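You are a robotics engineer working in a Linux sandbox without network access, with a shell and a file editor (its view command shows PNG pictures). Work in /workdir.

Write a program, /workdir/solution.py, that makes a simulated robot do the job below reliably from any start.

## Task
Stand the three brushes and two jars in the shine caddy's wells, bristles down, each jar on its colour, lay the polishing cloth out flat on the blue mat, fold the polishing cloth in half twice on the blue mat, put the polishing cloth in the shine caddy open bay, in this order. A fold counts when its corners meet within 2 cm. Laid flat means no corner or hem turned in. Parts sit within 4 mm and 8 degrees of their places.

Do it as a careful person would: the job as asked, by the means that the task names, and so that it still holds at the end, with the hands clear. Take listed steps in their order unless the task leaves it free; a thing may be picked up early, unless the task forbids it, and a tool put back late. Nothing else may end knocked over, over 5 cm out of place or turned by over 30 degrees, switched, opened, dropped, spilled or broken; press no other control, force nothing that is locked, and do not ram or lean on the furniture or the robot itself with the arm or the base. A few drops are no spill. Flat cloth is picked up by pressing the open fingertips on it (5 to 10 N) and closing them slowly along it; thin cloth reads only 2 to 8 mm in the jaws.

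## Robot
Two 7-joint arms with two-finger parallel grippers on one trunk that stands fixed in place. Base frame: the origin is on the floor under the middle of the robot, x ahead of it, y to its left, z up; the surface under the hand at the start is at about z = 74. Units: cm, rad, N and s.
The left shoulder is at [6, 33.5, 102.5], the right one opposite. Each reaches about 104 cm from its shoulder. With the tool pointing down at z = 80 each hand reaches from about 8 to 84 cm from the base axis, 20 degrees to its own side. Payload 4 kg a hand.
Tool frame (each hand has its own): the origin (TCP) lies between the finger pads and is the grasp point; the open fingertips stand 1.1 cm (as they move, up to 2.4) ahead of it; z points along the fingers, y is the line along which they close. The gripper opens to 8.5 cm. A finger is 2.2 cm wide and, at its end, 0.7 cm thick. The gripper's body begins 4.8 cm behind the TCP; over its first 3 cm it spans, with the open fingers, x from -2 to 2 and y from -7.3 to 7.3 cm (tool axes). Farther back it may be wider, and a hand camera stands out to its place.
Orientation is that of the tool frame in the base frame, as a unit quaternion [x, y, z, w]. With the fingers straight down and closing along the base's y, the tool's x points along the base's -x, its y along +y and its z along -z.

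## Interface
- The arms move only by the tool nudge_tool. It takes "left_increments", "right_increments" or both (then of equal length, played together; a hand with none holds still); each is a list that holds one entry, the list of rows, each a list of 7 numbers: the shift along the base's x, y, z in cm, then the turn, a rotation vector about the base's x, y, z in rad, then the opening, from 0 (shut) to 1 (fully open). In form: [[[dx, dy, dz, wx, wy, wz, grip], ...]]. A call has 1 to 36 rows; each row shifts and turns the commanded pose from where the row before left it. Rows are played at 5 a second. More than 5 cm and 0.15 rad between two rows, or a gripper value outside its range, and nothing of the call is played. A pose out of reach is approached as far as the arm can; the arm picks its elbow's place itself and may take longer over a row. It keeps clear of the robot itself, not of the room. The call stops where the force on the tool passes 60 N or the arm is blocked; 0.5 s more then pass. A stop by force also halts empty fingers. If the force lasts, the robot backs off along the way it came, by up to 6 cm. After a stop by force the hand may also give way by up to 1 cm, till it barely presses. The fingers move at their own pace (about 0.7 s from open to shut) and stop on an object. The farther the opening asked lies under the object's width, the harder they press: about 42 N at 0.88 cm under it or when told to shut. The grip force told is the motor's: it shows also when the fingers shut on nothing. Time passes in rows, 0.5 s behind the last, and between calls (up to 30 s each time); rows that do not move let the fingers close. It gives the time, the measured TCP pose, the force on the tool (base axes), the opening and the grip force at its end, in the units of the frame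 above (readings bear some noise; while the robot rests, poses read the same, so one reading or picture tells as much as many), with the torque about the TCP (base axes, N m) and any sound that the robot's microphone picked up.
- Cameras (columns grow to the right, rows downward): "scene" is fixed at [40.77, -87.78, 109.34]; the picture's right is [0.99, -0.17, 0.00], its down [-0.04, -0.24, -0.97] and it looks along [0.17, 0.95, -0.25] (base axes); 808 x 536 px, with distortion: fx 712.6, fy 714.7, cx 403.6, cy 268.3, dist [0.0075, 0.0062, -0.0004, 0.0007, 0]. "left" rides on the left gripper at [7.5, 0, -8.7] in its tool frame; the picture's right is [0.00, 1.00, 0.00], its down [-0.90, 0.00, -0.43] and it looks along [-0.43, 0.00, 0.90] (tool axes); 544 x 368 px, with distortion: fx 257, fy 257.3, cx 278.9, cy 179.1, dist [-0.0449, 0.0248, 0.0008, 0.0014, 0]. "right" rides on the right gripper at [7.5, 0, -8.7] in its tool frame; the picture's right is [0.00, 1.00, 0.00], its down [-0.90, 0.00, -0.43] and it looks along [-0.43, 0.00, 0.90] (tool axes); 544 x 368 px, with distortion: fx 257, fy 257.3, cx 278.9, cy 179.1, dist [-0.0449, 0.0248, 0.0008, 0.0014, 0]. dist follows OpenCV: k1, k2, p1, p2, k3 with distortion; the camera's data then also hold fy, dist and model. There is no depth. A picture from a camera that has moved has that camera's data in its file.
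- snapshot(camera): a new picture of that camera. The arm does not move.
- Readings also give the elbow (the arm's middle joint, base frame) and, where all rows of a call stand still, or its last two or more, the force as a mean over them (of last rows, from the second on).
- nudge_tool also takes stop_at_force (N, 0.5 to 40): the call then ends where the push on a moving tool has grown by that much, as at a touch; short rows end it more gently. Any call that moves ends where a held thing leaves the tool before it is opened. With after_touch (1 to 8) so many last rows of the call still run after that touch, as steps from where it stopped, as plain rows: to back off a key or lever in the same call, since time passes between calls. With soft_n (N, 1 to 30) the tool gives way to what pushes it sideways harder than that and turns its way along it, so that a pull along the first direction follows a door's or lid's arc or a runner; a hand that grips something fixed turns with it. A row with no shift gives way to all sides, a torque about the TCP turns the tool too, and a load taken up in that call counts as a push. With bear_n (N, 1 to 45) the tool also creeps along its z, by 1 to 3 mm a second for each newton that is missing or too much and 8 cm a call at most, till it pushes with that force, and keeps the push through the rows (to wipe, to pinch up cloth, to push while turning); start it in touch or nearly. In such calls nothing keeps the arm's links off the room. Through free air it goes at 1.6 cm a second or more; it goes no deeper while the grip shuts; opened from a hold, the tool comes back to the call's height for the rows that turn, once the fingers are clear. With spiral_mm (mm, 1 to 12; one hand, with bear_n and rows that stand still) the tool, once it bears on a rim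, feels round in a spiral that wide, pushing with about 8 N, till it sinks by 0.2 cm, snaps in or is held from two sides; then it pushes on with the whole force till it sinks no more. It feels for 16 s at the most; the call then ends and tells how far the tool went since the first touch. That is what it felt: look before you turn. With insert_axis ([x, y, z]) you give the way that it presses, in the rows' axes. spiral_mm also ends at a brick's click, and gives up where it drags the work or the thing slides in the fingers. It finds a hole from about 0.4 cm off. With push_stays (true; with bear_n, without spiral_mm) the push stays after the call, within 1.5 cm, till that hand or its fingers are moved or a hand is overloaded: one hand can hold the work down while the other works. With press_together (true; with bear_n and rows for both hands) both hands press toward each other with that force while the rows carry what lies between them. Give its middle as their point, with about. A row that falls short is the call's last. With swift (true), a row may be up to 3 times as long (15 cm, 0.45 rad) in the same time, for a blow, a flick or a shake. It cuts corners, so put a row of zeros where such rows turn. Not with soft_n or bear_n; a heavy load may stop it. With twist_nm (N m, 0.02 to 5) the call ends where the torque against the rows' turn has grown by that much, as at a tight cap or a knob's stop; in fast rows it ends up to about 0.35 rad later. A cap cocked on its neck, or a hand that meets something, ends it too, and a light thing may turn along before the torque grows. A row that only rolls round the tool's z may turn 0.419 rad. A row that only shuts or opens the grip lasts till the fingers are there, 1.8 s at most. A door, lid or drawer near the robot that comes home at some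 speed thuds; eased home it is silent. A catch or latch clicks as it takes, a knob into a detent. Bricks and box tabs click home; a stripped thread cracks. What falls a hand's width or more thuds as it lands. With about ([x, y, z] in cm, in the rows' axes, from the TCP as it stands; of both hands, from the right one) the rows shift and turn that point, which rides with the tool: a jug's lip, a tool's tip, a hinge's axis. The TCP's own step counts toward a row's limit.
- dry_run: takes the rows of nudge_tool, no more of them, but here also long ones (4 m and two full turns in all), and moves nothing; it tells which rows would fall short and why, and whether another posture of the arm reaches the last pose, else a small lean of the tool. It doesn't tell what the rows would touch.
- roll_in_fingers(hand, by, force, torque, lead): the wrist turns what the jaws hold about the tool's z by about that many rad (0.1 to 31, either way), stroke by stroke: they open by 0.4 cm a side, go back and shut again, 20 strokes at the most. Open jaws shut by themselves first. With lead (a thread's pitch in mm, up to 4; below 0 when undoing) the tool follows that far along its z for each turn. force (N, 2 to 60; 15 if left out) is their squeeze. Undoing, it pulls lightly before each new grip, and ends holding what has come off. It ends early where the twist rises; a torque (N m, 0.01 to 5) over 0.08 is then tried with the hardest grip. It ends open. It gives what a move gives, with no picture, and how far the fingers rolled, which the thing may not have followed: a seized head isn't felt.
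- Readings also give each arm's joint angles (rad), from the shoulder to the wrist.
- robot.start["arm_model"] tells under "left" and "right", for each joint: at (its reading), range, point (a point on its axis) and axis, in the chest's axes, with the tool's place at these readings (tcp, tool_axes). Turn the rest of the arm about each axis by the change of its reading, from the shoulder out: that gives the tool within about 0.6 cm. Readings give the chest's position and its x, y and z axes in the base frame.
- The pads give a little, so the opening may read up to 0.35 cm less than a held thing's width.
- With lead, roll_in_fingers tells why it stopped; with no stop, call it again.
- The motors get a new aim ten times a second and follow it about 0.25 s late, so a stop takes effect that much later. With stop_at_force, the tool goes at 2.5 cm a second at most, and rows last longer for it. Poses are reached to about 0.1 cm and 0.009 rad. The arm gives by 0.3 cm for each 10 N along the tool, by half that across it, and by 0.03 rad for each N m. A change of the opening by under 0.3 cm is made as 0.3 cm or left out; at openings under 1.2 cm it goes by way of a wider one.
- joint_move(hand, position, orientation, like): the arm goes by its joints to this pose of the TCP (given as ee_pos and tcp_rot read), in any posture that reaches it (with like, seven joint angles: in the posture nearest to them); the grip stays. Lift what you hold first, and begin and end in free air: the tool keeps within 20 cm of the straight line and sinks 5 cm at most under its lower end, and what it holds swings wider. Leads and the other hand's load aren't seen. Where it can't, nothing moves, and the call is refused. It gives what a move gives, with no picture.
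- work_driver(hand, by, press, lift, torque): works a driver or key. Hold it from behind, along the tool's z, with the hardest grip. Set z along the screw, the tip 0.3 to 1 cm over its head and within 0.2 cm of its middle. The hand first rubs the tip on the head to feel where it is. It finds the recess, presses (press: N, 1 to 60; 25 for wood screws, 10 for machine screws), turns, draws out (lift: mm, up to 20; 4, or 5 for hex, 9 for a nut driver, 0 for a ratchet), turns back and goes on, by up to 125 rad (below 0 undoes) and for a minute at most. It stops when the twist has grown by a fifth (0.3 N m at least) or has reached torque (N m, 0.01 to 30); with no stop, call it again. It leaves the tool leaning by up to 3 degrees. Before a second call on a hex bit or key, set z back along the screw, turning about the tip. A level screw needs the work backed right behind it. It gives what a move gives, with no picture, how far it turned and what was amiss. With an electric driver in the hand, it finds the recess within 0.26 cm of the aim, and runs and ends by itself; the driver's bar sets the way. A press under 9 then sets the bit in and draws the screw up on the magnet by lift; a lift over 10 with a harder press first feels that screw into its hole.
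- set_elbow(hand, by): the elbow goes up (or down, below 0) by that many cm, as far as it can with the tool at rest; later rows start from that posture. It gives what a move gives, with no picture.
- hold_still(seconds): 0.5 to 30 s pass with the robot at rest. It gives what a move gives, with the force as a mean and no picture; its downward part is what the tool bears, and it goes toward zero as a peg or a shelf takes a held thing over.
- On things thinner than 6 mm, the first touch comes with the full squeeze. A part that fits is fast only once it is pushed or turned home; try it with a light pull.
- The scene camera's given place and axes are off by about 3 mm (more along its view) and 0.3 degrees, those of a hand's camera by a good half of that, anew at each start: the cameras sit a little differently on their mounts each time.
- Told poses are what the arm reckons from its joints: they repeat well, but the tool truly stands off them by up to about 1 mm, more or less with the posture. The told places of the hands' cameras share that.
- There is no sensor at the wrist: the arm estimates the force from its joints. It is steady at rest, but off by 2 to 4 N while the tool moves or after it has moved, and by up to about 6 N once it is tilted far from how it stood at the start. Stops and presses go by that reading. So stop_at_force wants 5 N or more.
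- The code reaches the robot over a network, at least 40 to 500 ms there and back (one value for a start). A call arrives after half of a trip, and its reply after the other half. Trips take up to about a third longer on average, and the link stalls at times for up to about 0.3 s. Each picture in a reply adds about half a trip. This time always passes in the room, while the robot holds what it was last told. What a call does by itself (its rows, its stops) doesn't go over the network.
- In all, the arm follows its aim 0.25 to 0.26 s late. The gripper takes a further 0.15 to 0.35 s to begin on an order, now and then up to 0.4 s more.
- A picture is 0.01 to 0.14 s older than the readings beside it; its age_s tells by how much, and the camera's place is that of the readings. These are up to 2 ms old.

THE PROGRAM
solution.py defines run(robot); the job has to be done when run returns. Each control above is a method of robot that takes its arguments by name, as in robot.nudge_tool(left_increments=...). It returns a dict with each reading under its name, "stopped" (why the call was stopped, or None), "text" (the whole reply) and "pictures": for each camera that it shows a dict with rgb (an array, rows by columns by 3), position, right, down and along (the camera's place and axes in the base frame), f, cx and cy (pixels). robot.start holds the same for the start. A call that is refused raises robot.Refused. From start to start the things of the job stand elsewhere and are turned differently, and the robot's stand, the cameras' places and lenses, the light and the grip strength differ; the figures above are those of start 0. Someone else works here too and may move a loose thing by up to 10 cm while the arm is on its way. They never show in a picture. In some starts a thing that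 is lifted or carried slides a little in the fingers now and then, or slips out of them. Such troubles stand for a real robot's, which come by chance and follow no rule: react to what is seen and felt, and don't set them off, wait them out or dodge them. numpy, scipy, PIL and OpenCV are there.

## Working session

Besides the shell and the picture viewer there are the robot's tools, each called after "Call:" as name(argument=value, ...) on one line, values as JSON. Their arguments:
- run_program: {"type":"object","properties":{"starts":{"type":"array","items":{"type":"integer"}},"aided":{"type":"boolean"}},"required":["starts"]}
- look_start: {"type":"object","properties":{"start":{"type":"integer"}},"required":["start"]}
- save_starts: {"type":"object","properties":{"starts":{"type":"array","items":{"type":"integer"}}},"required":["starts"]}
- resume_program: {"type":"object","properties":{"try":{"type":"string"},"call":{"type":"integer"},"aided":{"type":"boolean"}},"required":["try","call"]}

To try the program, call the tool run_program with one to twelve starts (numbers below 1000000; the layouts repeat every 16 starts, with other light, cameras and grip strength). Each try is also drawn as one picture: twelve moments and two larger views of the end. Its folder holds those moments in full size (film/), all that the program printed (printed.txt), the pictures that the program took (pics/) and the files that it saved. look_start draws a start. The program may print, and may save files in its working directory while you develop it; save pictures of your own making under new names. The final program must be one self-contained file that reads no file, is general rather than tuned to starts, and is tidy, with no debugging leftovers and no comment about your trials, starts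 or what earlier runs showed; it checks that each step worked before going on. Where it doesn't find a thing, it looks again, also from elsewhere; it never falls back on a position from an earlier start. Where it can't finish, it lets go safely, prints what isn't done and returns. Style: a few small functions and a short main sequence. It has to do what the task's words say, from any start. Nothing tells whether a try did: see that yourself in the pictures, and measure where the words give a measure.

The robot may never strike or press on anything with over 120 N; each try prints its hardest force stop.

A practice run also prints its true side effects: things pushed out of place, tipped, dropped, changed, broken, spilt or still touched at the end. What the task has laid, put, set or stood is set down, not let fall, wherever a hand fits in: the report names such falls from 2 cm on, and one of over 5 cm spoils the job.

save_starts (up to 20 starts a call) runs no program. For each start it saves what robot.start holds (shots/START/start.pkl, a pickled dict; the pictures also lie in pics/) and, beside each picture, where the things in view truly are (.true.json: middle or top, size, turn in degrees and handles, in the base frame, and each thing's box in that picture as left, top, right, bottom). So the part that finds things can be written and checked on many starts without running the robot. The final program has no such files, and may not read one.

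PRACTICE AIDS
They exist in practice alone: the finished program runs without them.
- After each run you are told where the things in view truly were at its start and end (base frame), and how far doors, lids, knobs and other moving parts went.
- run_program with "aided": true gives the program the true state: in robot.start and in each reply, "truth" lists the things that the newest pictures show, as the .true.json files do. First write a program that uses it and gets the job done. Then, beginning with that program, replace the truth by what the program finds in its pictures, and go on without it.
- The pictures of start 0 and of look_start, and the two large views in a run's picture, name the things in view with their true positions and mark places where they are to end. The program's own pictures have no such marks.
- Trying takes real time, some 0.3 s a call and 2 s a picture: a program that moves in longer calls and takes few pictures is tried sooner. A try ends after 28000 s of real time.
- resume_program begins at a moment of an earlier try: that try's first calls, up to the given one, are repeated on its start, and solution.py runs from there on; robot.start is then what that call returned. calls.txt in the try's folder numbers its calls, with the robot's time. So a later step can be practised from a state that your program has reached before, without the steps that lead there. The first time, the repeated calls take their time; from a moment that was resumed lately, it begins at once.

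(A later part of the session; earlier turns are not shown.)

Call:
run_program(starts=[44,45,46,47,48,49,50,51,52,53,54,55], aided=true)

```text
start 44: the program ran to its end; ended at 1898 s after 876 calls; force stops 0; side effects: none; picture: runs/107_start44/film.png
truly, at the start (base frame, cm): black cream jar middle [65.2, -18.6, 76.9], turned 0.0 degrees; brown cream jar middle [57.4, -18.6, 76.9], turned 0.0 degrees; dauber brush middle [71.8, -18.3, 78.7], turned -90.0 degrees; dauber brush middle [71.8, -26.3, 78.7], turned -90.0 degrees; shine brush middle [61.2, -26.3, 76.8], turned 0.0 degrees; polishing cloth middle [71.8, 0.0, 76.1], its own corners [[63.2, 4.9, 74.2], [62.9, -0.8, 74.2], [78.3, -0.5, 74.4], [77.1, 9.5, 74.7]], 27% lying open; blue mat top [70.8, 8.0, 74.1], turned -90.0 degrees; shine caddy open bay top [64.3, -22.3, 74.8], turned 0.0 degrees; thumb nut middle [55.8, -36.2, 74.7], turned -90.0 degrees; spacer middle [55.8, -41.8, 75.7], turned -90.0 degrees; thumb nut middle [62.0, -36.2, 74.7], turned -90.0 degrees; spacer middle [62.0, -41.8, 75.7], turned -90.0 degrees; thumb nut middle [68.2, -36.2, 74.7], turned -90.0 degrees; spacer middle [68.2, -41.8, 75.7], turned -90.0 degrees; sole brush middle [56.3, -51.5, 76.0], turned -88.0 degrees; sole brush middle [62.5, -51.5, 76.0], turned -91.0 degrees
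truly, at the end (base frame, cm): black cream jar middle [78.5, -16.7, 76.9], turned 0.0 degrees; brown cream jar middle [85.7, -16.7, 76.9], turned 0.0 degrees; dauber brush middle [78.5, -22.5, 78.7], turned -87.0 degrees; dauber brush middle [85.5, -22.5, 78.7], turned -84.0 degrees; shine brush middle [82.0, -28.4, 76.8], turned 0.0 degrees; polishing cloth middle [64.3, -22.2, 75.4], its own corners [[56.4, -27.8, 76.4], [57.0, -28.5, 75.4], [57.0, -28.4, 75.2], [56.7, -28.3, 74.9]], 26% lying open; blue mat top [70.8, 8.0, 74.1], turned -90.0 degrees; shine caddy open bay top [64.3, -22.3, 74.8], turned 0.0 degrees; shine caddy middle [71.0, -22.3, 75.4], turned 0.0 degrees; thumb nut middle [68.2, -36.2, 74.7], turned -90.0 degrees; navy cream jar middle [57.3, 31.3, 76.1], turned -90.0 degrees; thumb nut middle [62.0, -36.2, 74.7], turned -90.0 degrees; thumb nut middle [74.4, -36.2, 74.7], turned -90.0 degrees; brown carton right bottom flap middle [58.3, 45.5, 74.5], turned to -0.0 degrees (shut 90.0, open 0.0); thumb nut middle [55.8, -36.2, 74.7], turned -90.0 degrees; spacer middle [68.2, -41.8, 75.7], turned -90.0 degrees
truly, parts that move: brown carton right wall turns from 90 (shut) to 0 (open) degrees: 2 at the start, 2 to 2 on the way, 2 at the end; brown carton back bottom flap turns from 90 (shut) to 0 (open) degrees: 0 at the start, 0 to 0 on the way, 0 at the end; brown carton back wall turns from 90 (shut) to 0 (open) degrees: 178 at the start, 178 to 178 on the way, 178 at the end; brown carton right top flap turns from 90 (shut) to 0 (open) degrees: -0 at the start, -0 to -0 on the way, -0 at the end; brown carton right bottom flap turns from 90 (shut) to 0 (open) degrees: -0 at the start, -0 to -0 on the way, -0 at the end; brown carton back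 top flap turns from 90 (shut) to 0 (open) degrees: 0 at the start, 0 to 0 on the way, 0 at the end; brown carton front bottom flap turns from 90 (shut) to 0 (open) degrees: 0 at the start, 0 to 0 on the way, 0 at the end

start 45: the program ran to its end; ended at 823 s after 333 calls; force stops 0; side effects: none; picture: runs/107_start45/film.png
truly, at the start (base frame, cm): black cream jar middle [65.2, -18.6, 76.9], turned 0.0 degrees; brown cream jar middle [57.4, -18.6, 76.9], turned 0.0 degrees; dauber brush middle [71.8, -18.3, 78.7], turned -90.0 degrees; dauber brush middle [71.8, -26.3, 78.7], turned -90.0 degrees; shine brush middle [61.2, -26.3, 76.8], turned 0.0 degrees; polishing cloth middle [80.2, -0.4, 76.3], its own corners [[72.9, 5.5, 74.2], [72.4, -3.8, 74.2], [89.0, -1.2, 74.4], [84.7, 10.0, 74.2]], 29% lying open; blue mat top [70.8, 8.0, 74.1], turned -90.0 degrees; shine caddy open bay top [64.3, -22.3, 74.8], turned 0.0 degrees; thumb nut middle [55.8, -36.2, 74.7], turned -90.0 degrees; thumb nut middle [62.0, -36.2, 74.7], turned -90.0 degrees; spacer middle [55.8, -41.8, 75.7], turned -90.0 degrees; navy cream jar middle [57.3, 31.3, 76.1], turned -90.0 degrees; spacer middle [62.0, -41.8, 75.7], turned -90.0 degrees; thumb nut middle [68.2, -36.2, 74.7], turned -90.0 degrees; shine caddy middle [71.0, -22.3, 75.4], turned 0.0 degrees; suede brush middle [68.3, 31.3, 76.0], turned -2.0 degrees
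truly, at the end (base frame, cm): black cream jar middle [78.4, -16.7, 76.9], turned 0.0 degrees; brown cream jar middle [85.6, -16.6, 76.9], turned 0.0 degrees; dauber brush middle [78.4, -22.4, 78.7], turned -90.0 degrees; dauber brush middle [85.7, -22.5, 78.7], turned -90.0 degrees; shine brush middle [82.0, -28.3, 76.8], turned 0.0 degrees; polishing cloth middle [63.8, -22.7, 75.3], its own corners [[55.5, -28.3, 75.7], [55.7, -28.5, 75.0], [56.8, -29.2, 75.0], [55.8, -28.7, 74.9]], 25% lying open; blue mat top [70.8, 8.0, 74.1], turned -90.0 degrees; shine caddy open bay top [64.3, -22.3, 74.8], turned 0.0 degrees; shine caddy middle [71.0, -22.3, 75.4], turned 0.0 degrees; thumb nut middle [68.2, -36.2, 74.7], turned -90.0 degrees; navy cream jar middle [57.3, 31.3, 76.1], turned -90.0 degrees; thumb nut middle [62.0, -36.2, 74.7], turned -90.0 degrees; thumb nut middle [74.4, -36.2, 74.7], turned -90.0 degrees; thumb nut middle [55.8, -36.2, 74.7], turned -90.0 degrees; brown carton right bottom flap middle [58.3, 45.5, 74.5], turned to -0.0 degrees (shut 90.0, open 0.0); spacer middle [68.2, -41.8, 75.7], turned -90.0 degrees
truly, parts that move: brown carton right wall turns from 90 (shut) to 0 (open) degrees: 2 at the start, 2 to 2 on the way, 2 at the end; brown carton back bottom flap turns from 90 (shut) to 0 (open) degrees: 0 at the start, 0 to 0 on the way, 0 at the end; brown carton back wall turns from 90 (shut) to 0 (open) degrees: 178 at the start, 178 to 178 on the way, 178 at the end; brown carton right top flap turns from 90 (shut) to 0 (open) degrees: -0 at the start, -0 to -0 on the way, -0 at the end; brown carton right bottom flap turns from 90 (shut) to 0 (open) degrees: -0 at the start, -0 to -0 on the way, -0 at the end; brown carton back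 top flap turns from 90 (shut) to 0 (open) degrees: 0 at the start, 0 to 0 on the way, 0 at the end; brown carton front bottom flap turns from 90 (shut) to 0 (open) degrees: 0 at the start, 0 to 0 on the way, 0 at the end

start 46: the program ran to its end; ended at 726 s after 381 calls; force stops 0; side effects: none; picture: runs/107_start46/film.png
truly, at the start (base frame, cm): black cream jar middle [65.2, -23.6, 76.9], turned 0.0 degrees; brown cream jar middle [57.4, -23.6, 76.9], turned 0.0 degrees; dauber brush middle [71.8, -23.3, 78.7], turned -90.0 degrees; dauber brush middle [71.8, -31.3, 78.7], turned -90.0 degrees; shine brush middle [61.2, -31.3, 76.8], turned 0.0 degrees; polishing cloth middle [82.4, -5.2, 76.0], its own corners [[74.1, 2.2, 74.2], [73.9, -7.5, 74.2], [92.7, -7.5, 74.2], [85.6, 5.3, 75.2]], 31% lying open; blue mat top [70.8, 3.0, 74.1], turned -90.0 degrees; shine caddy open bay top [64.3, -27.3, 74.8], turned 0.0 degrees; thumb nut middle [55.8, -41.2, 74.7], turned -90.0 degrees; spacer middle [55.8, -46.8, 75.7], turned -90.0 degrees; navy cream jar middle [57.3, 26.3, 76.1], turned -90.0 degrees; thumb nut middle [62.0, -41.2, 74.7], turned -90.0 degrees; spacer middle [62.0, -46.8, 75.7], turned -90.0 degrees; thumb nut middle [68.2, -41.2, 74.7], turned -90.0 degrees; suede brush middle [68.3, 26.3, 76.0], turned -2.0 degrees; sole brush middle [56.3, -56.5, 76.0], turned -88.0 degrees
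truly, at the end (base frame, cm): black cream jar middle [78.5, -21.6, 76.9], turned 0.0 degrees; brown cream jar middle [85.6, -21.6, 76.9], turned 4.0 degrees; dauber brush middle [78.4, -27.5, 78.7], turned -86.0 degrees; dauber brush middle [85.8, -27.4, 78.7], turned -90.0 degrees; shine brush middle [82.1, -33.2, 76.8], turned 0.0 degrees; polishing cloth middle [55.2, -0.2, 74.6], its own corners [[46.8, -5.9, 74.9], [47.4, -6.3, 74.7], [48.2, -5.9, 74.5], [47.7, -5.9, 74.4]], 27% lying open; blue mat top [70.8, 3.0, 74.1], turned -90.0 degrees; shine caddy open bay top [64.4, -27.2, 74.8], turned 0.0 degrees; brown carton back bottom flap middle [57.9, 44.0, 75.2], turned to 0.0 degrees (shut 90.0, open 0.0); shine caddy middle [71.0, -27.2, 75.4], turned 0.0 degrees; brown carton front bottom flap middle [57.9, 61.0, 74.2], turned to 0.0 degrees (shut 90.0, open 0.0); brown carton right bottom flap middle [58.3, 40.5, 74.5], turned to -0.0 degrees (shut 90.0, open 0.0); thumb nut middle [55.8, -41.2, 74.7], turned -90.0 degrees; thumb nut middle [62.0, -41.2, 74.7], turned -90.0 degrees; brown carton back wall middle [67.3, 44.0, 75.2], turned to 178.0 degrees (shut 90.0, open 0.0); spacer middle [55.8, -46.8, 75.7], turned -90.0 degrees
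truly, parts that move: brown carton right wall turns from 90 (shut) to 0 (open) degrees: 2 at the start, 2 to 2 on the way, 2 at the end; brown carton back bottom flap turns from 90 (shut) to 0 (open) degrees: 0 at the start, 0 to 0 on the way, 0 at the end; brown carton back wall turns from 90 (shut) to 0 (open) degrees: 178 at the start, 178 to 178 on the way, 178 at the end; brown carton right top flap turns from 90 (shut) to 0 (open) degrees: -0 at the start, -0 to -0 on the way, -0 at the end; brown carton right bottom flap turns from 90 (shut) to 0 (open) degrees: -0 at the start, -0 to -0 on the way, -0 at the end; brown carton back top flap turns from 90 (shut) to 0 (open) degrees: 0 at the start, 0 to 0 on the way, 0 at the end; brown carton front bottom flap turns from 90 (shut) to 0 (open) degrees: 0 at the start, 0 to 0 on the way, 0 at the end

start 47: the program ran to its end; ended at 1057 s after 450 calls; force stops 0; side effects: none; picture: runs/107_start47/film.png
truly, at the start (base frame, cm): black cream jar middle [61.5, -15.1, 76.9], turned 1.0 degrees; brown cream jar middle [53.7, -15.2, 76.9], turned 1.0 degrees; dauber brush middle [68.1, -14.7, 78.7], turned -89.0 degrees; dauber brush middle [68.2, -22.7, 78.7], turned -89.0 degrees; shine brush middle [57.6, -22.9, 76.8], turned 1.0 degrees; polishing cloth middle [78.5, 10.7, 76.2], its own corners [[72.7, 20.0, 74.2], [69.5, 11.9, 74.2], [85.2, 9.8, 74.2], [86.9, 18.0, 74.9]], 27% lying open; blue mat top [70.8, 13.0, 74.1], turned -90.0 degrees; shine caddy open bay top [60.7, -18.8, 74.8], turned 1.0 degrees; navy cream jar middle [57.3, 36.3, 76.1], turned -90.0 degrees; thumb nut middle [55.8, -31.2, 74.7], turned -90.0 degrees; spacer middle [55.8, -36.8, 75.7], turned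 -90.0 degrees; thumb nut middle [62.0, -31.2, 74.7], turned -90.0 degrees; suede brush middle [68.3, 36.3, 76.0], turned -2.0 degrees; spacer middle [62.0, -36.8, 75.7], turned -90.0 degrees; shine caddy middle [67.4, -18.7, 75.4], turned 1.0 degrees; thumb nut middle [68.2, -31.2, 74.7], turned -90.0 degrees
truly, at the end (base frame, cm): black cream jar middle [74.8, -13.0, 76.9], turned 1.0 degrees; brown cream jar middle [82.0, -12.8, 76.9], turned 1.0 degrees; dauber brush middle [74.7, -18.8, 78.7], turned -87.0 degrees; dauber brush middle [81.9, -18.7, 78.7], turned -87.0 degrees; shine brush middle [78.4, -24.6, 76.8], turned 1.0 degrees; polishing cloth middle [60.7, -18.0, 75.5], its own corners [[54.1, -23.7, 75.7], [52.9, -23.6, 75.3], [54.5, -25.7, 75.8], [55.7, -25.1, 75.7]], 26% lying open; blue mat top [70.8, 13.0, 74.1], turned -90.0 degrees; shine caddy open bay top [60.7, -18.8, 74.8], turned 1.0 degrees; shine caddy middle [67.4, -18.7, 75.4], turned 1.0 degrees; thumb nut middle [62.0, -31.2, 74.7], turned -90.0 degrees; thumb nut middle [68.2, -31.2, 74.7], turned -90.0 degrees; thumb nut middle [55.8, -31.2, 74.7], turned -90.0 degrees; navy cream jar middle [57.3, 36.3, 76.1], turned -90.0 degrees; thumb nut middle [74.4, -31.2, 74.7], turned -90.0 degrees; spacer middle [62.0, -36.8, 75.7], turned -90.0 degrees; spacer middle [68.2, -36.8, 75.7], turned -90.0 degrees
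truly, parts that move: brown carton right bottom flap turns from 90 (shut) to 0 (open) degrees: -0 at the start, -0 to -0 on the way, -0 at the end; brown carton right wall turns from 90 (shut) to 0 (open) degrees: 2 at the start, 2 to 2 on the way, 2 at the end; brown carton back bottom flap turns from 90 (shut) to 0 (open) degrees: 0 at the start, 0 to 0 on the way, 0 at the end; brown carton back wall turns from 90 (shut) to 0 (open) degrees: 178 at the start, 178 to 178 on the way, 178 at the end; brown carton right top flap turns from 90 (shut) to 0 (open) degrees: -0 at the start, -0 to -0 on the way, -0 at the end; brown carton back top flap turns from 90 (shut) to 0 (open) degrees: 0 at the start, 0 to 0 on the way, 0 at the end; brown carton front bottom flap turns from 90 (shut) to 0 (open) degrees: 0 at the start, 0 to 0 on the way, 0 at the end

start 48: the program ran to its end; ended at 616 s after 297 calls; force stops 0; side effects: none; picture: runs/107_start48/film.png
truly, at the start (base frame, cm): black cream jar middle [62.6, -14.2, 77.1], turned -8.0 degrees; brown cream jar middle [54.9, -13.1, 77.1], turned -8.0 degrees; dauber brush middle [69.2, -14.7, 78.8], turned -98.0 degrees; dauber brush middle [68.2, -22.6, 78.7], turned -98.0 degrees; shine brush middle [57.7, -21.2, 76.9], turned -8.0 degrees; polishing cloth middle [77.4, 1.1, 76.0], its own corners [[69.3, 7.5, 74.2], [68.4, -2.7, 74.2], [84.4, -0.3, 74.3], [81.9, 13.1, 74.5]], 34% lying open; blue mat top [70.8, 3.0, 74.1], turned -90.0 degrees; shine caddy open bay top [61.3, -17.7, 74.9], turned -8.0 degrees; thumb nut middle [55.8, -41.2, 74.7], turned -90.0 degrees; spacer middle [55.8, -46.8, 75.7], turned -90.0 degrees; thumb nut middle [62.0, -41.2, 74.7], turned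 -90.0 degrees; spacer middle [62.0, -46.8, 75.7], turned -90.0 degrees; thumb nut middle [68.2, -41.2, 74.7], turned -90.0 degrees; shine caddy middle [67.9, -18.5, 75.5], turned -8.0 degrees; navy cream jar middle [57.3, 26.3, 76.1], turned -90.0 degrees; spacer middle [68.2, -46.8, 75.7], turned -90.0 degrees
truly, at the end (base frame, cm): black cream jar middle [75.9, -14.0, 77.1], turned -7.0 degrees; brown cream jar middle [83.1, -14.9, 77.1], turned -7.0 degrees; dauber brush middle [75.2, -19.8, 78.8], turned -94.0 degrees; dauber brush middle [82.3, -20.8, 78.8], turned -86.0 degrees; shine brush middle [77.9, -26.1, 76.8], turned -8.0 degrees; polishing cloth middle [60.7, -17.6, 75.4], its own corners [[52.3, -23.2, 75.0], [52.8, -23.0, 75.6], [52.7, -23.2, 75.0], [53.4, -23.6, 75.2]], 26% lying open; blue mat top [70.8, 3.0, 74.1], turned -90.0 degrees; shine caddy open bay top [61.3, -17.9, 74.9], turned -7.0 degrees; shine caddy middle [67.9, -18.7, 75.5], turned -7.0 degrees; navy cream jar middle [57.3, 26.3, 76.1], turned -90.0 degrees; brown carton back bottom flap middle [57.9, 44.0, 75.2], turned to 0.0 degrees (shut 90.0, open 0.0); brown carton right bottom flap middle [58.3, 40.5, 74.5], turned to -0.0 degrees (shut 90.0, open 0.0); thumb nut middle [62.0, -41.2, 74.7], turned -90.0 degrees; thumb nut middle [68.2, -41.2, 74.7], turned -90.0 degrees; brown carton right wall middle [67.3, 40.5, 74.5], turned to 2.0 degrees (shut 90.0, open 0.0); brown carton back wall middle [67.3, 44.0, 75.2], turned to 178.0 degrees (shut 90.0, open 0.0)
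truly, parts that move: brown carton right wall turns from 90 (shut) to 0 (open) degrees: 2 at the start, 2 to 2 on the way, 2 at the end; brown carton back bottom flap turns from 90 (shut) to 0 (open) degrees: 0 at the start, 0 to 0 on the way, 0 at the end; brown carton back wall turns from 90 (shut) to 0 (open) degrees: 178 at the start, 178 to 178 on the way, 178 at the end; brown carton right top flap turns from 90 (shut) to 0 (open) degrees: -0 at the start, -0 to -0 on the way, -0 at the end; brown carton right bottom flap turns from 90 (shut) to 0 (open) degrees: -0 at the start, -0 to -0 on the way, -0 at the end; brown carton back top flap turns from 90 (shut) to 0 (open) degrees: 0 at the start, 0 to 0 on the way, 0 at the end; brown carton front bottom flap turns from 90 (shut) to 0 (open) degrees: 0 at the start, 0 to 0 on the way, 0 at the end

start 49: the program ran to its end; ended at 659 s after 302 calls; force stops 0; side effects: none; picture: runs/107_start49/film.png
truly, at the start (base frame, cm): black cream jar middle [61.8, -17.3, 77.0], turned 4.0 degrees; brown cream jar middle [54.1, -17.8, 77.0], turned 4.0 degrees; dauber brush middle [68.4, -16.5, 78.8], turned -86.0 degrees; dauber brush middle [69.0, -24.5, 78.7], turned -86.0 degrees; shine brush middle [58.4, -25.2, 76.9], turned 4.0 degrees; polishing cloth middle [77.4, 1.1, 76.0], its own corners [[69.3, 7.5, 74.2], [68.4, -2.7, 74.2], [84.4, -0.3, 74.3], [81.9, 13.1, 74.5]], 34% lying open; blue mat top [70.8, 3.0, 74.1], turned -90.0 degrees; shine caddy open bay top [61.3, -21.0, 74.9], turned 4.0 degrees; navy cream jar middle [57.3, 26.3, 76.1], turned -90.0 degrees; suede brush middle [68.3, 26.3, 76.0], turned -2.0 degrees; thumb nut middle [55.8, -41.2, 74.7], turned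 -90.0 degrees; shine caddy middle [67.9, -20.5, 75.5], turned 4.0 degrees
truly, at the end (base frame, cm): black cream jar middle [74.9, -14.4, 77.1], turned 4.0 degrees; brown cream jar middle [82.2, -13.8, 77.1], turned 4.0 degrees; dauber brush middle [75.3, -20.2, 78.8], turned -79.0 degrees; dauber brush middle [82.5, -19.9, 78.8], turned -86.0 degrees; shine brush middle [79.4, -25.6, 76.8], turned 4.0 degrees; polishing cloth middle [60.9, -21.0, 75.4], its own corners [[54.3, -28.3, 75.6], [54.1, -27.7, 75.6], [53.7, -27.8, 74.9], [54.7, -28.1, 75.5]], 26% lying open; blue mat top [70.8, 3.0, 74.1], turned -90.0 degrees; shine caddy open bay top [61.3, -21.0, 74.9], turned 4.0 degrees; shine caddy middle [67.9, -20.5, 75.5], turned 4.0 degrees; navy cream jar middle [57.3, 26.3, 76.1], turned -90.0 degrees; brown carton right bottom flap middle [58.3, 40.5, 74.5], turned to -0.0 degrees (shut 90.0, open 0.0); brown carton back bottom flap middle [57.9, 44.0, 75.2], turned to 0.0 degrees (shut 90.0, open 0.0); thumb nut middle [62.0, -41.2, 74.7], turned -90.0 degrees; thumb nut middle [68.2, -41.2, 74.7], turned -90.0 degrees; thumb nut middle [55.8, -41.2, 74.7], turned -90.0 degrees; suede brush middle [68.3, 26.3, 76.0], turned -2.0 degrees
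truly, parts that move: brown carton right bottom flap turns from 90 (shut) to 0 (open) degrees: -0 at the start, -0 to -0 on the way, -0 at the end; brown carton right wall turns from 90 (shut) to 0 (open) degrees: 2 at the start, 2 to 2 on the way, 2 at the end; brown carton back bottom flap turns from 90 (shut) to 0 (open) degrees: 0 at the start, 0 to 0 on the way, 0 at the end; brown carton back wall turns from 90 (shut) to 0 (open) degrees: 178 at the start, 178 to 178 on the way, 178 at the end; brown carton right top flap turns from 90 (shut) to 0 (open) degrees: -0 at the start, -0 to -0 on the way, -0 at the end; brown carton back top flap turns from 90 (shut) to 0 (open) degrees: 0 at the start, 0 to 0 on the way, 0 at the end

start 50: the program ran to its end; ended at 3300 s after 1339 calls; force stops 0; side effects: none; picture: runs/107_start50/film.png
truly, at the start (base frame, cm): black cream jar middle [65.2, -23.6, 76.9], turned 0.0 degrees; brown cream jar middle [57.4, -23.6, 76.9], turned 0.0 degrees; dauber brush middle [71.8, -23.3, 78.7], turned -90.0 degrees; dauber brush middle [71.8, -31.3, 78.7], turned -90.0 degrees; shine brush middle [61.2, -31.3, 76.8], turned 0.0 degrees; polishing cloth middle [73.6, -4.6, 76.1], its own corners [[69.5, 3.1, 74.6], [65.0, -3.8, 74.2], [78.8, -6.5, 74.2], [82.2, 3.2, 74.3]], 26% lying open; blue mat top [70.8, 3.0, 74.1], turned -90.0 degrees; shine caddy open bay top [64.3, -27.3, 74.8], turned 0.0 degrees; thumb nut middle [55.8, -41.2, 74.7], turned -90.0 degrees; spacer middle [55.8, -46.8, 75.7], turned -90.0 degrees; thumb nut middle [62.0, -41.2, 74.7], turned -90.0 degrees; spacer middle [62.0, -46.8, 75.7], turned -90.0 degrees; sole brush middle [56.3, -56.5, 76.0], turned -88.0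 degrees; thumb nut middle [68.2, -41.2, 74.7], turned -90.0 degrees; spacer middle [68.2, -46.8, 75.7], turned -90.0 degrees; sole brush middle [62.5, -56.5, 76.0], turned -91.0 degrees
truly, at the end (base frame, cm): black cream jar middle [78.5, -21.7, 76.9], turned 0.0 degrees; brown cream jar middle [85.6, -21.6, 76.9], turned 0.0 degrees; dauber brush middle [78.5, -27.5, 78.7], turned -87.0 degrees; dauber brush middle [85.7, -27.5, 78.7], turned -84.0 degrees; shine brush middle [82.1, -33.2, 76.8], turned 0.0 degrees; polishing cloth middle [63.9, -27.1, 75.3], its own corners [[56.1, -33.5, 75.2], [57.7, -32.3, 75.3], [56.7, -33.7, 75.7], [57.1, -33.1, 75.9]], 26% lying open; blue mat top [70.8, 3.0, 74.1], turned -90.0 degrees; shine caddy open bay top [64.4, -27.3, 74.8], turned 0.0 degrees; shine caddy middle [71.1, -27.2, 75.4], turned 0.0 degrees; thumb nut middle [68.2, -41.2, 74.7], turned -90.0 degrees; thumb nut middle [62.0, -41.2, 74.7], turned -90.0 degrees; thumb nut middle [74.4, -41.2, 74.7], turned -90.0 degrees; navy cream jar middle [57.3, 26.4, 76.1], turned -90.0 degrees; thumb nut middle [55.8, -41.2, 74.7], turned -90.0 degrees; brown carton right bottom flap middle [58.3, 40.5, 74.5], turned to -0.0 degrees (shut 90.0, open 0.0); spacer middle [68.2, -46.8, 75.7], turned -90.0 degrees
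truly, parts that move: brown carton right bottom flap turns from 90 (shut) to 0 (open) degrees: -0 at the start, -0 to -0 on the way, -0 at the end; brown carton right wall turns from 90 (shut) to 0 (open) degrees: 2 at the start, 2 to 2 on the way, 2 at the end; brown carton back bottom flap turns from 90 (shut) to 0 (open) degrees: 0 at the start, 0 to 0 on the way, 0 at the end; brown carton back wall turns from 90 (shut) to 0 (open) degrees: 178 at the start, 178 to 178 on the way, 178 at the end; brown carton back top flap turns from 90 (shut) to 0 (open) degrees: 0 at the start, 0 to 0 on the way, 0 at the end; brown carton front bottom flap turns from 90 (shut) to 0 (open) degrees: 0 at the start, 0 to 0 on the way, 0 at the end; brown carton right top flap turns from 90 (shut) to 0 (open) degrees: -0 at the start, -0 to -0 on the way, -0 at the end

start 51: the program ran to its end; ended at 889 s after 381 calls; force stops 0; side effects: none; picture: runs/107_start51/film.png
truly, at the start (base frame, cm): black cream jar middle [65.2, -13.6, 76.9], turned 0.0 degrees; brown cream jar middle [57.4, -13.6, 76.9], turned 0.0 degrees; dauber brush middle [71.8, -13.3, 78.7], turned -90.0 degrees; dauber brush middle [71.8, -21.3, 78.7], turned -90.0 degrees; shine brush middle [61.2, -21.3, 76.8], turned 0.0 degrees; polishing cloth middle [71.5, 10.3, 76.3], its own corners [[63.7, 17.2, 74.2], [62.8, 7.3, 74.3], [78.8, 11.3, 74.2], [73.8, 19.6, 74.5]], 27% lying open; blue mat top [70.8, 13.0, 74.1], turned -90.0 degrees; shine caddy open bay top [64.3, -17.3, 74.8], turned 0.0 degrees; spacer middle [55.8, -36.8, 75.7], turned -90.0 degrees; thumb nut middle [55.8, -31.2, 74.7], turned -90.0 degrees; spacer middle [62.0, -36.8, 75.7], turned -90.0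 degrees; thumb nut middle [62.0, -31.2, 74.7], turned -90.0 degrees; sole brush middle [56.3, -46.5, 76.0], turned -88.0 degrees; spacer middle [68.2, -36.8, 75.7], turned -90.0 degrees; thumb nut middle [68.2, -31.2, 74.7], turned -90.0 degrees; sole brush middle [62.5, -46.5, 76.0], turned -91.0 degrees
truly, at the end (base frame, cm): black cream jar middle [78.5, -11.4, 76.9], turned 0.0 degrees; brown cream jar middle [85.7, -11.5, 76.9], turned 0.0 degrees; dauber brush middle [78.5, -17.3, 78.7], turned -85.0 degrees; dauber brush middle [85.6, -17.2, 78.7], turned -87.0 degrees; shine brush middle [81.4, -23.1, 77.8], turned -1.0 degrees; polishing cloth middle [64.7, -16.5, 75.4], its own corners [[57.9, -23.4, 75.6], [58.8, -23.6, 75.9], [57.4, -23.0, 74.9], [58.3, -23.5, 75.4]], 26% lying open; blue mat top [70.8, 13.0, 74.1], turned -90.0 degrees; shine caddy open bay top [64.5, -17.2, 74.8], turned 0.0 degrees; shine caddy middle [71.1, -17.2, 75.4], turned 0.0 degrees; thumb nut middle [68.2, -31.2, 74.7], turned -90.0 degrees; navy cream jar middle [57.3, 36.3, 76.1], turned -90.0 degrees; thumb nut middle [74.4, -31.2, 74.7], turned -90.0 degrees; thumb nut middle [62.0, -31.2, 74.7], turned -90.0 degrees; brown carton right bottom flap middle [58.3, 50.5, 74.5], turned to -0.0 degrees (shut 90.0, open 0.0); spacer middle [68.2, -36.8, 75.7], turned -90.0 degrees; thumb nut middle [55.8, -31.2, 74.7], turned -90.0 degrees
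truly, parts that move: brown carton right bottom flap turns from 90 (shut) to 0 (open) degrees: -0 at the start, -0 to -0 on the way, -0 at the end; brown carton right wall turns from 90 (shut) to 0 (open) degrees: 2 at the start, 2 to 2 on the way, 2 at the end; brown carton back bottom flap turns from 90 (shut) to 0 (open) degrees: 0 at the start, 0 to 0 on the way, 0 at the end; brown carton back wall turns from 90 (shut) to 0 (open) degrees: 178 at the start, 178 to 178 on the way, 178 at the end; brown carton right top flap turns from 90 (shut) to 0 (open) degrees: -0 at the start, -0 to -0 on the way, -0 at the end; brown carton back top flap turns from 90 (shut) to 0 (open) degrees: 0 at the start, 0 to 0 on the way, 0 at the end

start 52: the program ran to its end; ended at 988 s after 397 calls; force stops 0; side effects: none; picture: runs/107_start52/film.png
truly, at the start (base frame, cm): black cream jar middle [65.2, -13.6, 76.9], turned 0.0 degrees; brown cream jar middle [57.4, -13.6, 76.9], turned 0.0 degrees; dauber brush middle [71.8, -13.3, 78.7], turned -90.0 degrees; dauber brush middle [71.8, -21.3, 78.7], turned -90.0 degrees; shine brush middle [61.2, -21.3, 76.8], turned 0.0 degrees; polishing cloth middle [77.2, 4.6, 76.1], its own corners [[70.2, 12.6, 77.3], [68.8, 5.5, 74.2], [83.0, 1.4, 74.2], [86.7, 10.8, 76.1]], 25% lying open; blue mat top [70.8, 13.0, 74.1], turned -90.0 degrees; shine caddy open bay top [64.3, -17.3, 74.8], turned 0.0 degrees; spacer middle [55.8, -36.8, 75.7], turned -90.0 degrees; thumb nut middle [55.8, -31.2, 74.7], turned -90.0 degrees; spacer middle [62.0, -36.8, 75.7], turned -90.0 degrees; thumb nut middle [62.0, -31.2, 74.7], turned -90.0 degrees; sole brush middle [56.3, -46.5, 76.0], turned -88.0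 degrees; spacer middle [68.2, -36.8, 75.7], turned -90.0 degrees; thumb nut middle [68.2, -31.2, 74.7], turned -90.0 degrees; sole brush middle [62.5, -46.5, 76.0], turned -91.0 degrees
truly, at the end (base frame, cm): black cream jar middle [78.4, -11.6, 76.9], turned 0.0 degrees; brown cream jar middle [85.7, -11.6, 76.9], turned 0.0 degrees; dauber brush middle [78.5, -17.5, 78.7], turned -90.0 degrees; dauber brush middle [85.6, -17.5, 78.7], turned -88.0 degrees; shine brush middle [81.9, -23.2, 76.8], turned 0.0 degrees; polishing cloth middle [64.2, -17.1, 75.3], its own corners [[57.3, -23.5, 75.2], [56.2, -23.2, 75.1], [56.6, -23.6, 75.8], [57.0, -23.5, 75.4]], 26% lying open; blue mat top [70.8, 13.0, 74.1], turned -90.0 degrees; shine caddy open bay top [64.3, -17.3, 74.8], turned 0.0 degrees; shine caddy middle [71.0, -17.3, 75.4], turned 0.0 degrees; thumb nut middle [68.2, -31.2, 74.7], turned -90.0 degrees; thumb nut middle [62.0, -31.2, 74.7], turned -90.0 degrees; thumb nut middle [74.4, -31.2, 74.7], turned -90.0 degrees; navy cream jar middle [57.3, 36.3, 76.1], turned -90.0 degrees; spacer middle [68.2, -36.8, 75.7], turned -90.0 degrees; thumb nut middle [55.8, -31.2, 74.7], turned -90.0 degrees; brown carton right bottom flap middle [58.3, 50.5, 74.5], turned to -0.0 degrees (shut 90.0, open 0.0)
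truly, parts that move: brown carton right bottom flap turns from 90 (shut) to 0 (open) degrees: -0 at the start, -0 to -0 on the way, -0 at the end; brown carton right wall turns from 90 (shut) to 0 (open) degrees: 2 at the start, 2 to 2 on the way, 2 at the end; brown carton back bottom flap turns from 90 (shut) to 0 (open) degrees: 0 at the start, 0 to 0 on the way, 0 at the end; brown carton back wall turns from 90 (shut) to 0 (open) degrees: 178 at the start, 178 to 178 on the way, 178 at the end; brown carton right top flap turns from 90 (shut) to 0 (open) degrees: -0 at the start, -0 to -0 on the way, -0 at the end; brown carton back top flap turns from 90 (shut) to 0 (open) degrees: 0 at the start, 0 to 0 on the way, 0 at the end; brown carton front bottom flap turns from 90 (shut) to 0 (open) degrees: 0 at the start, 0 to 0 on the way, 0 at the end

start 53: the program ran to its end; ended at 1481 s after 589 calls; force stops 0; side effects: none; picture: runs/107_start53/film.png
truly, at the start (base frame, cm): black cream jar middle [65.2, -23.6, 76.9], turned 0.0 degrees; brown cream jar middle [57.4, -23.6, 76.9], turned 0.0 degrees; dauber brush middle [71.8, -23.3, 78.7], turned -90.0 degrees; dauber brush middle [71.8, -31.3, 78.7], turned -90.0 degrees; shine brush middle [61.2, -31.3, 76.8], turned 0.0 degrees; polishing cloth middle [78.4, 0.7, 76.0], its own corners [[69.9, 6.0, 74.2], [72.1, -4.4, 74.2], [86.4, 5.6, 74.2], [83.3, 9.1, 75.0]], 27% lying open; blue mat top [70.8, 3.0, 74.1], turned -90.0 degrees; shine caddy open bay top [64.3, -27.3, 74.8], turned 0.0 degrees; navy cream jar middle [57.3, 26.3, 76.1], turned -90.0 degrees; suede brush middle [68.3, 26.3, 76.0], turned -2.0 degrees; thumb nut middle [55.8, -41.2, 74.7], turned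 -90.0 degrees; lace box middle [81.0, 26.3, 75.3], turned 2.0 degrees; shiny stud middle [95.4, 4.8, 90.8], turned -90.0 degrees; brown carton right bottom flap middle [58.3, 40.5, 74.5], turned to -0.0 degrees (shut 90.0, open 0.0); spacer middle [55.8, -46.8, 75.7], turned -90.0 degrees; thumb nut middle [62.0, -41.2, 74.7], turned -90.0 degrees
truly, at the end (base frame, cm): black cream jar middle [78.4, -21.7, 76.9], turned 0.0 degrees; brown cream jar middle [85.7, -21.7, 76.9], turned 0.0 degrees; dauber brush middle [78.4, -27.6, 78.7], turned -90.0 degrees; dauber brush middle [85.7, -27.6, 78.7], turned -89.0 degrees; shine brush middle [82.0, -33.4, 76.8], turned 0.0 degrees; polishing cloth middle [70.1, 3.2, 74.4], its own corners [[85.7, -8.6, 74.2], [54.0, -8.1, 74.2], [54.2, 15.4, 74.9], [85.3, 14.4, 75.1]], 92% lying open; blue mat top [70.8, 3.0, 74.1], turned -90.0 degrees; shine caddy open bay top [64.3, -27.3, 74.8], turned 0.0 degrees; shiny stud middle [95.4, 4.8, 90.8], turned -90.0 degrees; football boot middle [98.3, 6.0, 82.0], turned -90.0 degrees; shiny stud middle [100.9, -1.2, 90.8], turned -90.0 degrees; shiny stud middle [100.4, 16.3, 90.8], turned -90.0 degrees; thumb nut middle [55.8, -41.2, 74.7], turned -90.0 degrees; suede brush middle [68.3, 26.3, 76.0], turned -2.0 degrees; lace box middle [81.0, 26.3, 75.3], turned 2.0 degrees; thumb nut middle [62.0, -41.2, 74.7], turned -90.0 degrees
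truly, parts that move: brown carton right bottom flap turns from 90 (shut) to 0 (open) degrees: -0 at the start, -0 to -0 on the way, -0 at the end; brown carton right wall turns from 90 (shut) to 0 (open) degrees: 2 at the start, 2 to 2 on the way, 2 at the end; brown carton back bottom flap turns from 90 (shut) to 0 (open) degrees: 0 at the start, 0 to 0 on the way, 0 at the end; brown carton back wall turns from 90 (shut) to 0 (open) degrees: 178 at the start, 178 to 178 on the way, 178 at the end; brown carton right top flap turns from 90 (shut) to 0 (open) degrees: -0 at the start, -0 to -0 on the way, -0 at the end; brown carton back top flap turns from 90 (shut) to 0 (open) degrees: 0 at the start, 0 to 0 on the way, 0 at the end

start 54: the program ran to its end; ended at 646 s after 301 calls; force stops 0; side effects: none; picture: runs/107_start54/film.png
truly, at the start (base frame, cm): black cream jar middle [65.2, -23.6, 76.9], turned 0.0 degrees; brown cream jar middle [57.4, -23.6, 76.9], turned 0.0 degrees; dauber brush middle [71.8, -23.3, 78.7], turned -90.0 degrees; dauber brush middle [71.8, -31.3, 78.7], turned -90.0 degrees; shine brush middle [61.2, -31.3, 76.8], turned 0.0 degrees; polishing cloth middle [78.0, -0.5, 76.1], its own corners [[69.5, 4.4, 75.7], [70.6, -4.5, 74.2], [84.8, 0.8, 74.2], [81.8, 10.3, 74.4]], 26% lying open; blue mat top [70.8, 3.0, 74.1], turned -90.0 degrees; shine caddy open bay top [64.3, -27.3, 74.8], turned 0.0 degrees; navy cream jar middle [57.3, 26.3, 76.1], turned -90.0 degrees; suede brush middle [68.3, 26.3, 76.0], turned -2.0 degrees; thumb nut middle [55.8, -41.2, 74.7], turned -90.0 degrees; spacer middle [55.8, -46.8, 75.7], turned -90.0 degrees; brown carton right bottom flap middle [58.3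, 40.5, 74.5], turned to -0.0 degrees (shut 90.0, open 0.0); thumb nut middle [62.0, -41.2, 74.7], turned -90.0 degrees; lace box middle [81.0, 26.3, 75.3], turned 2.0 degrees; spacer middle [62.0, -46.8, 75.7], turned -90.0 degrees
truly, at the end (base frame, cm): black cream jar middle [78.4, -21.8, 76.9], turned 0.0 degrees; brown cream jar middle [85.6, -21.7, 76.9], turned 0.0 degrees; dauber brush middle [78.5, -27.5, 78.7], turned -90.0 degrees; dauber brush middle [85.6, -27.5, 78.7], turned -90.0 degrees; shine brush middle [82.0, -33.3, 76.8], turned 0.0 degrees; polishing cloth middle [63.3, -26.7, 75.3], its own corners [[56.5, -33.6, 74.9], [58.0, -34.2, 75.1], [55.8, -33.6, 75.4], [55.8, -33.1, 75.8]], 26% lying open; blue mat top [70.8, 3.0, 74.1], turned -90.0 degrees; shine caddy open bay top [64.3, -27.3, 74.8], turned 0.0 degrees; shine caddy middle [71.0, -27.3, 75.4], turned 0.0 degrees; thumb nut middle [68.2, -41.2, 74.7], turned -90.0 degrees; navy cream jar middle [57.3, 26.3, 76.1], turned -90.0 degrees; thumb nut middle [62.0, -41.2, 74.7], turned -90.0 degrees; thumb nut middle [74.4, -41.2, 74.7], turned -90.0 degrees; brown carton right bottom flap middle [58.3, 40.5, 74.5], turned to -0.0 degrees (shut 90.0, open 0.0); thumb nut middle [55.8, -41.2, 74.7], turned -90.0 degrees; spacer middle [68.2, -46.8, 75.7], turned -90.0 degrees
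truly, parts that move: brown carton right bottom flap turns from 90 (shut) to 0 (open) degrees: -0 at the start, -0 to -0 on the way, -0 at the end; brown carton right wall turns from 90 (shut) to 0 (open) degrees: 2 at the start, 2 to 2 on the way, 2 at the end; brown carton back bottom flap turns from 90 (shut) to 0 (open) degrees: 0 at the start, 0 to 0 on the way, 0 at the end; brown carton back wall turns from 90 (shut) to 0 (open) degrees: 178 at the start, 178 to 178 on the way, 178 at the end; brown carton right top flap turns from 90 (shut) to 0 (open) degrees: -0 at the start, -0 to -0 on the way, -0 at the end; brown carton back top flap turns from 90 (shut) to 0 (open) degrees: 0 at the start, 0 to 0 on the way, 0 at the end

start 55: the program ran to its end; ended at 1136 s after 493 calls; force stops 0; side effects: none; picture: runs/107_start55/film.png
truly, at the start (base frame, cm): black cream jar middle [65.2, -23.6, 76.9], turned 0.0 degrees; brown cream jar middle [57.4, -23.6, 76.9], turned 0.0 degrees; dauber brush middle [71.8, -23.3, 78.7], turned -90.0 degrees; dauber brush middle [71.8, -31.3, 78.7], turned -90.0 degrees; shine brush middle [61.2, -31.3, 76.8], turned 0.0 degrees; polishing cloth middle [77.8, -0.6, 76.2], its own corners [[69.3, 5.1, 74.2], [70.1, -4.4, 74.2], [84.0, 1.8, 74.2], [78.9, 10.3, 74.6]], 27% lying open; blue mat top [70.8, 3.0, 74.1], turned -90.0 degrees; shine caddy open bay top [64.3, -27.3, 74.8], turned 0.0 degrees; thumb nut middle [55.8, -41.2, 74.7], turned -90.0 degrees; navy cream jar middle [57.3, 26.3, 76.1], turned -90.0 degrees; spacer middle [55.8, -46.8, 75.7], turned -90.0 degrees; thumb nut middle [62.0, -41.2, 74.7], turned -90.0 degrees; spacer middle [62.0, -46.8, 75.7], turned -90.0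 degrees; thumb nut middle [68.2, -41.2, 74.7], turned -90.0 degrees; suede brush middle [68.3, 26.3, 76.0], turned -2.0 degrees; shine caddy middle [71.0, -27.3, 75.4], turned 0.0 degrees
truly, at the end (base frame, cm): black cream jar middle [78.4, -21.7, 76.9], turned 0.0 degrees; brown cream jar middle [85.6, -21.7, 76.9], turned 0.0 degrees; dauber brush middle [78.3, -27.5, 78.7], turned -85.0 degrees; dauber brush middle [85.5, -27.5, 78.7], turned -87.0 degrees; shine brush middle [81.8, -33.3, 76.8], turned 1.0 degrees; polishing cloth middle [64.0, -26.9, 75.4], its own corners [[56.8, -33.4, 75.5], [57.8, -32.8, 76.6], [57.3, -34.0, 74.9], [58.2, -34.2, 75.4]], 26% lying open; blue mat top [70.8, 3.0, 74.1], turned -90.0 degrees; shine caddy open bay top [64.3, -27.3, 74.8], turned 0.0 degrees; shine caddy middle [71.0, -27.3, 75.4], turned 0.0 degrees; thumb nut middle [68.2, -41.2, 74.7], turned -90.0 degrees; thumb nut middle [62.0, -41.2, 74.7], turned -90.0 degrees; thumb nut middle [74.4, -41.2, 74.7], turned -90.0 degrees; navy cream jar middle [57.3, 26.3, 76.1], turned -90.0 degrees; thumb nut middle [55.8, -41.2, 74.7], turned -90.0 degrees; spacer middle [68.2, -46.8, 75.7], turned -90.0 degrees; brown carton right bottom flap middle [58.3, 40.5, 74.5], turned to -0.0 degrees (shut 90.0, open 0.0)
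truly, parts that move: brown carton right bottom flap turns from 90 (shut) to 0 (open) degrees: -0 at the start, -0 to -0 on the way, -0 at the end; brown carton right wall turns from 90 (shut) to 0 (open) degrees: 2 at the start, 2 to 2 on the way, 2 at the end; brown carton back bottom flap turns from 90 (shut) to 0 (open) degrees: 0 at the start, 0 to 0 on the way, 0 at the end; brown carton back wall turns from 90 (shut) to 0 (open) degrees: 178 at the start, 178 to 178 on the way, 178 at the end; brown carton right top flap turns from 90 (shut) to 0 (open) degrees: -0 at the start, -0 to -0 on the way, -0 at the end; brown carton back top flap turns from 90 (shut) to 0 (open) degrees: 0 at the start, 0 to 0 on the way, 0 at the end
```

```bash
cd /workdir && cat sl.sh && ./sl.sh 107 'STEP|Trying|Stopped' 900 | sed 's/## STEP //g'
```

```text
#!/bin/bash
# short log of a batch
for r in /workdir/runs/$1*; do echo "== $(basename $r) $(grep -o 't=[0-9./]*' $r/log.txt | tail -1)"; grep -e '^##' -e '!!' $r/log.txt | grep -v "as far as the arm can: row 1'" | grep -E -- "${2:-.}" | sed -E "s/\[\[.*\]\]//; s/top [0-9.]+ //; s/^## //; s/edges.*//; s/\{\}//; s/'//g; s/ +/ /g; s/, approached as far as the arm can: row [0-9]+ \(row [0-9]+//; s/(!!.{60}).*/\1/; s/: \(/:/g; s/\)//g; s/open /o/; s/False //" | uniq | tr '\n' ';' | cut -c1-${3:-900}; echo; done
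== 107_start44 t=1897.0/5456
STEP parts done;STEP None;STEP right;STEP pat;STEP flat;STEP None;STEP left;STEP pat;STEP flat;STEP fold_across;STEP fold_sideways;STEP None;STEP left;STEP pat;STEP flat;STEP fold_across;STEP fold_sideways;STEP done;

== 107_start45 t=822.2/1868
STEP parts done;STEP None;STEP left;STEP pat;STEP flat;STEP fold_across;STEP fold_sideways;STEP done;

== 107_start46 t=726.4/1550
STEP parts done;STEP None;STEP near;STEP right;STEP pat;STEP flat;STEP fold_across;STEP fold_sideways;

== 107_start47 t=1055.7/2675
STEP parts done;STEP None;STEP left;STEP near;STEP pat;STEP flat;STEP fold_across;STEP fold_sideways;STEP done;

== 107_start48 t=615.0/1392
STEP parts done;STEP None;STEP left;STEP pat;STEP flat;STEP fold_across;STEP fold_sideways;STEP done;

== 107_start49 t=658.1/1478
STEP parts done;STEP None;STEP left;STEP pat;STEP flat;STEP fold_across;STEP fold_sideways;STEP done;

== 107_start50 t=3298.5/8168
STEP parts done;STEP None;STEP right;STEP left;STEP pat;STEP flat;STEP fold_across;STEP fold_sideways;STEP None;STEP right;STEP None;STEP near;STEP pat;STEP left;STEP pat;STEP near;STEP pat;STEP flat;STEP fold_across;STEP fold_sideways;STEP None;STEP right;STEP pat;STEP right;STEP pat;STEP left;STEP near;STEP pat;STEP flat;STEP fold_across;STEP fold_sideways;STEP done;

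== 107_start51 t=888.3/2163
STEP parts done;STEP None;STEP near;STEP pat;STEP left;STEP pat;STEP flat;STEP fold_across;STEP fold_sideways;STEP done;

== 107_start52 t=986.5/2387
STEP parts done;STEP None;STEP left;STEP pat;STEP left;STEP pat;STEP flat;STEP fold_across;STEP fold_sideways;STEP done;

== 107_start53 t=1480.4/3836
STEP parts done;STEP None;STEP right;STEP None;STEP right;STEP pat;STEP right;STEP pat;STEP near;STEP pat;STEP None;STEP right;

== 107_start54 t=645.2/1669
STEP parts done;STEP None;STEP right;STEP pat;STEP flat;STEP fold_across;STEP fold_sideways;STEP done;

== 107_start55 t=1134.5/3126
STEP parts done;STEP None;STEP pat;STEP flat;STEP fold_across;STEP fold_sideways;STEP done;
```

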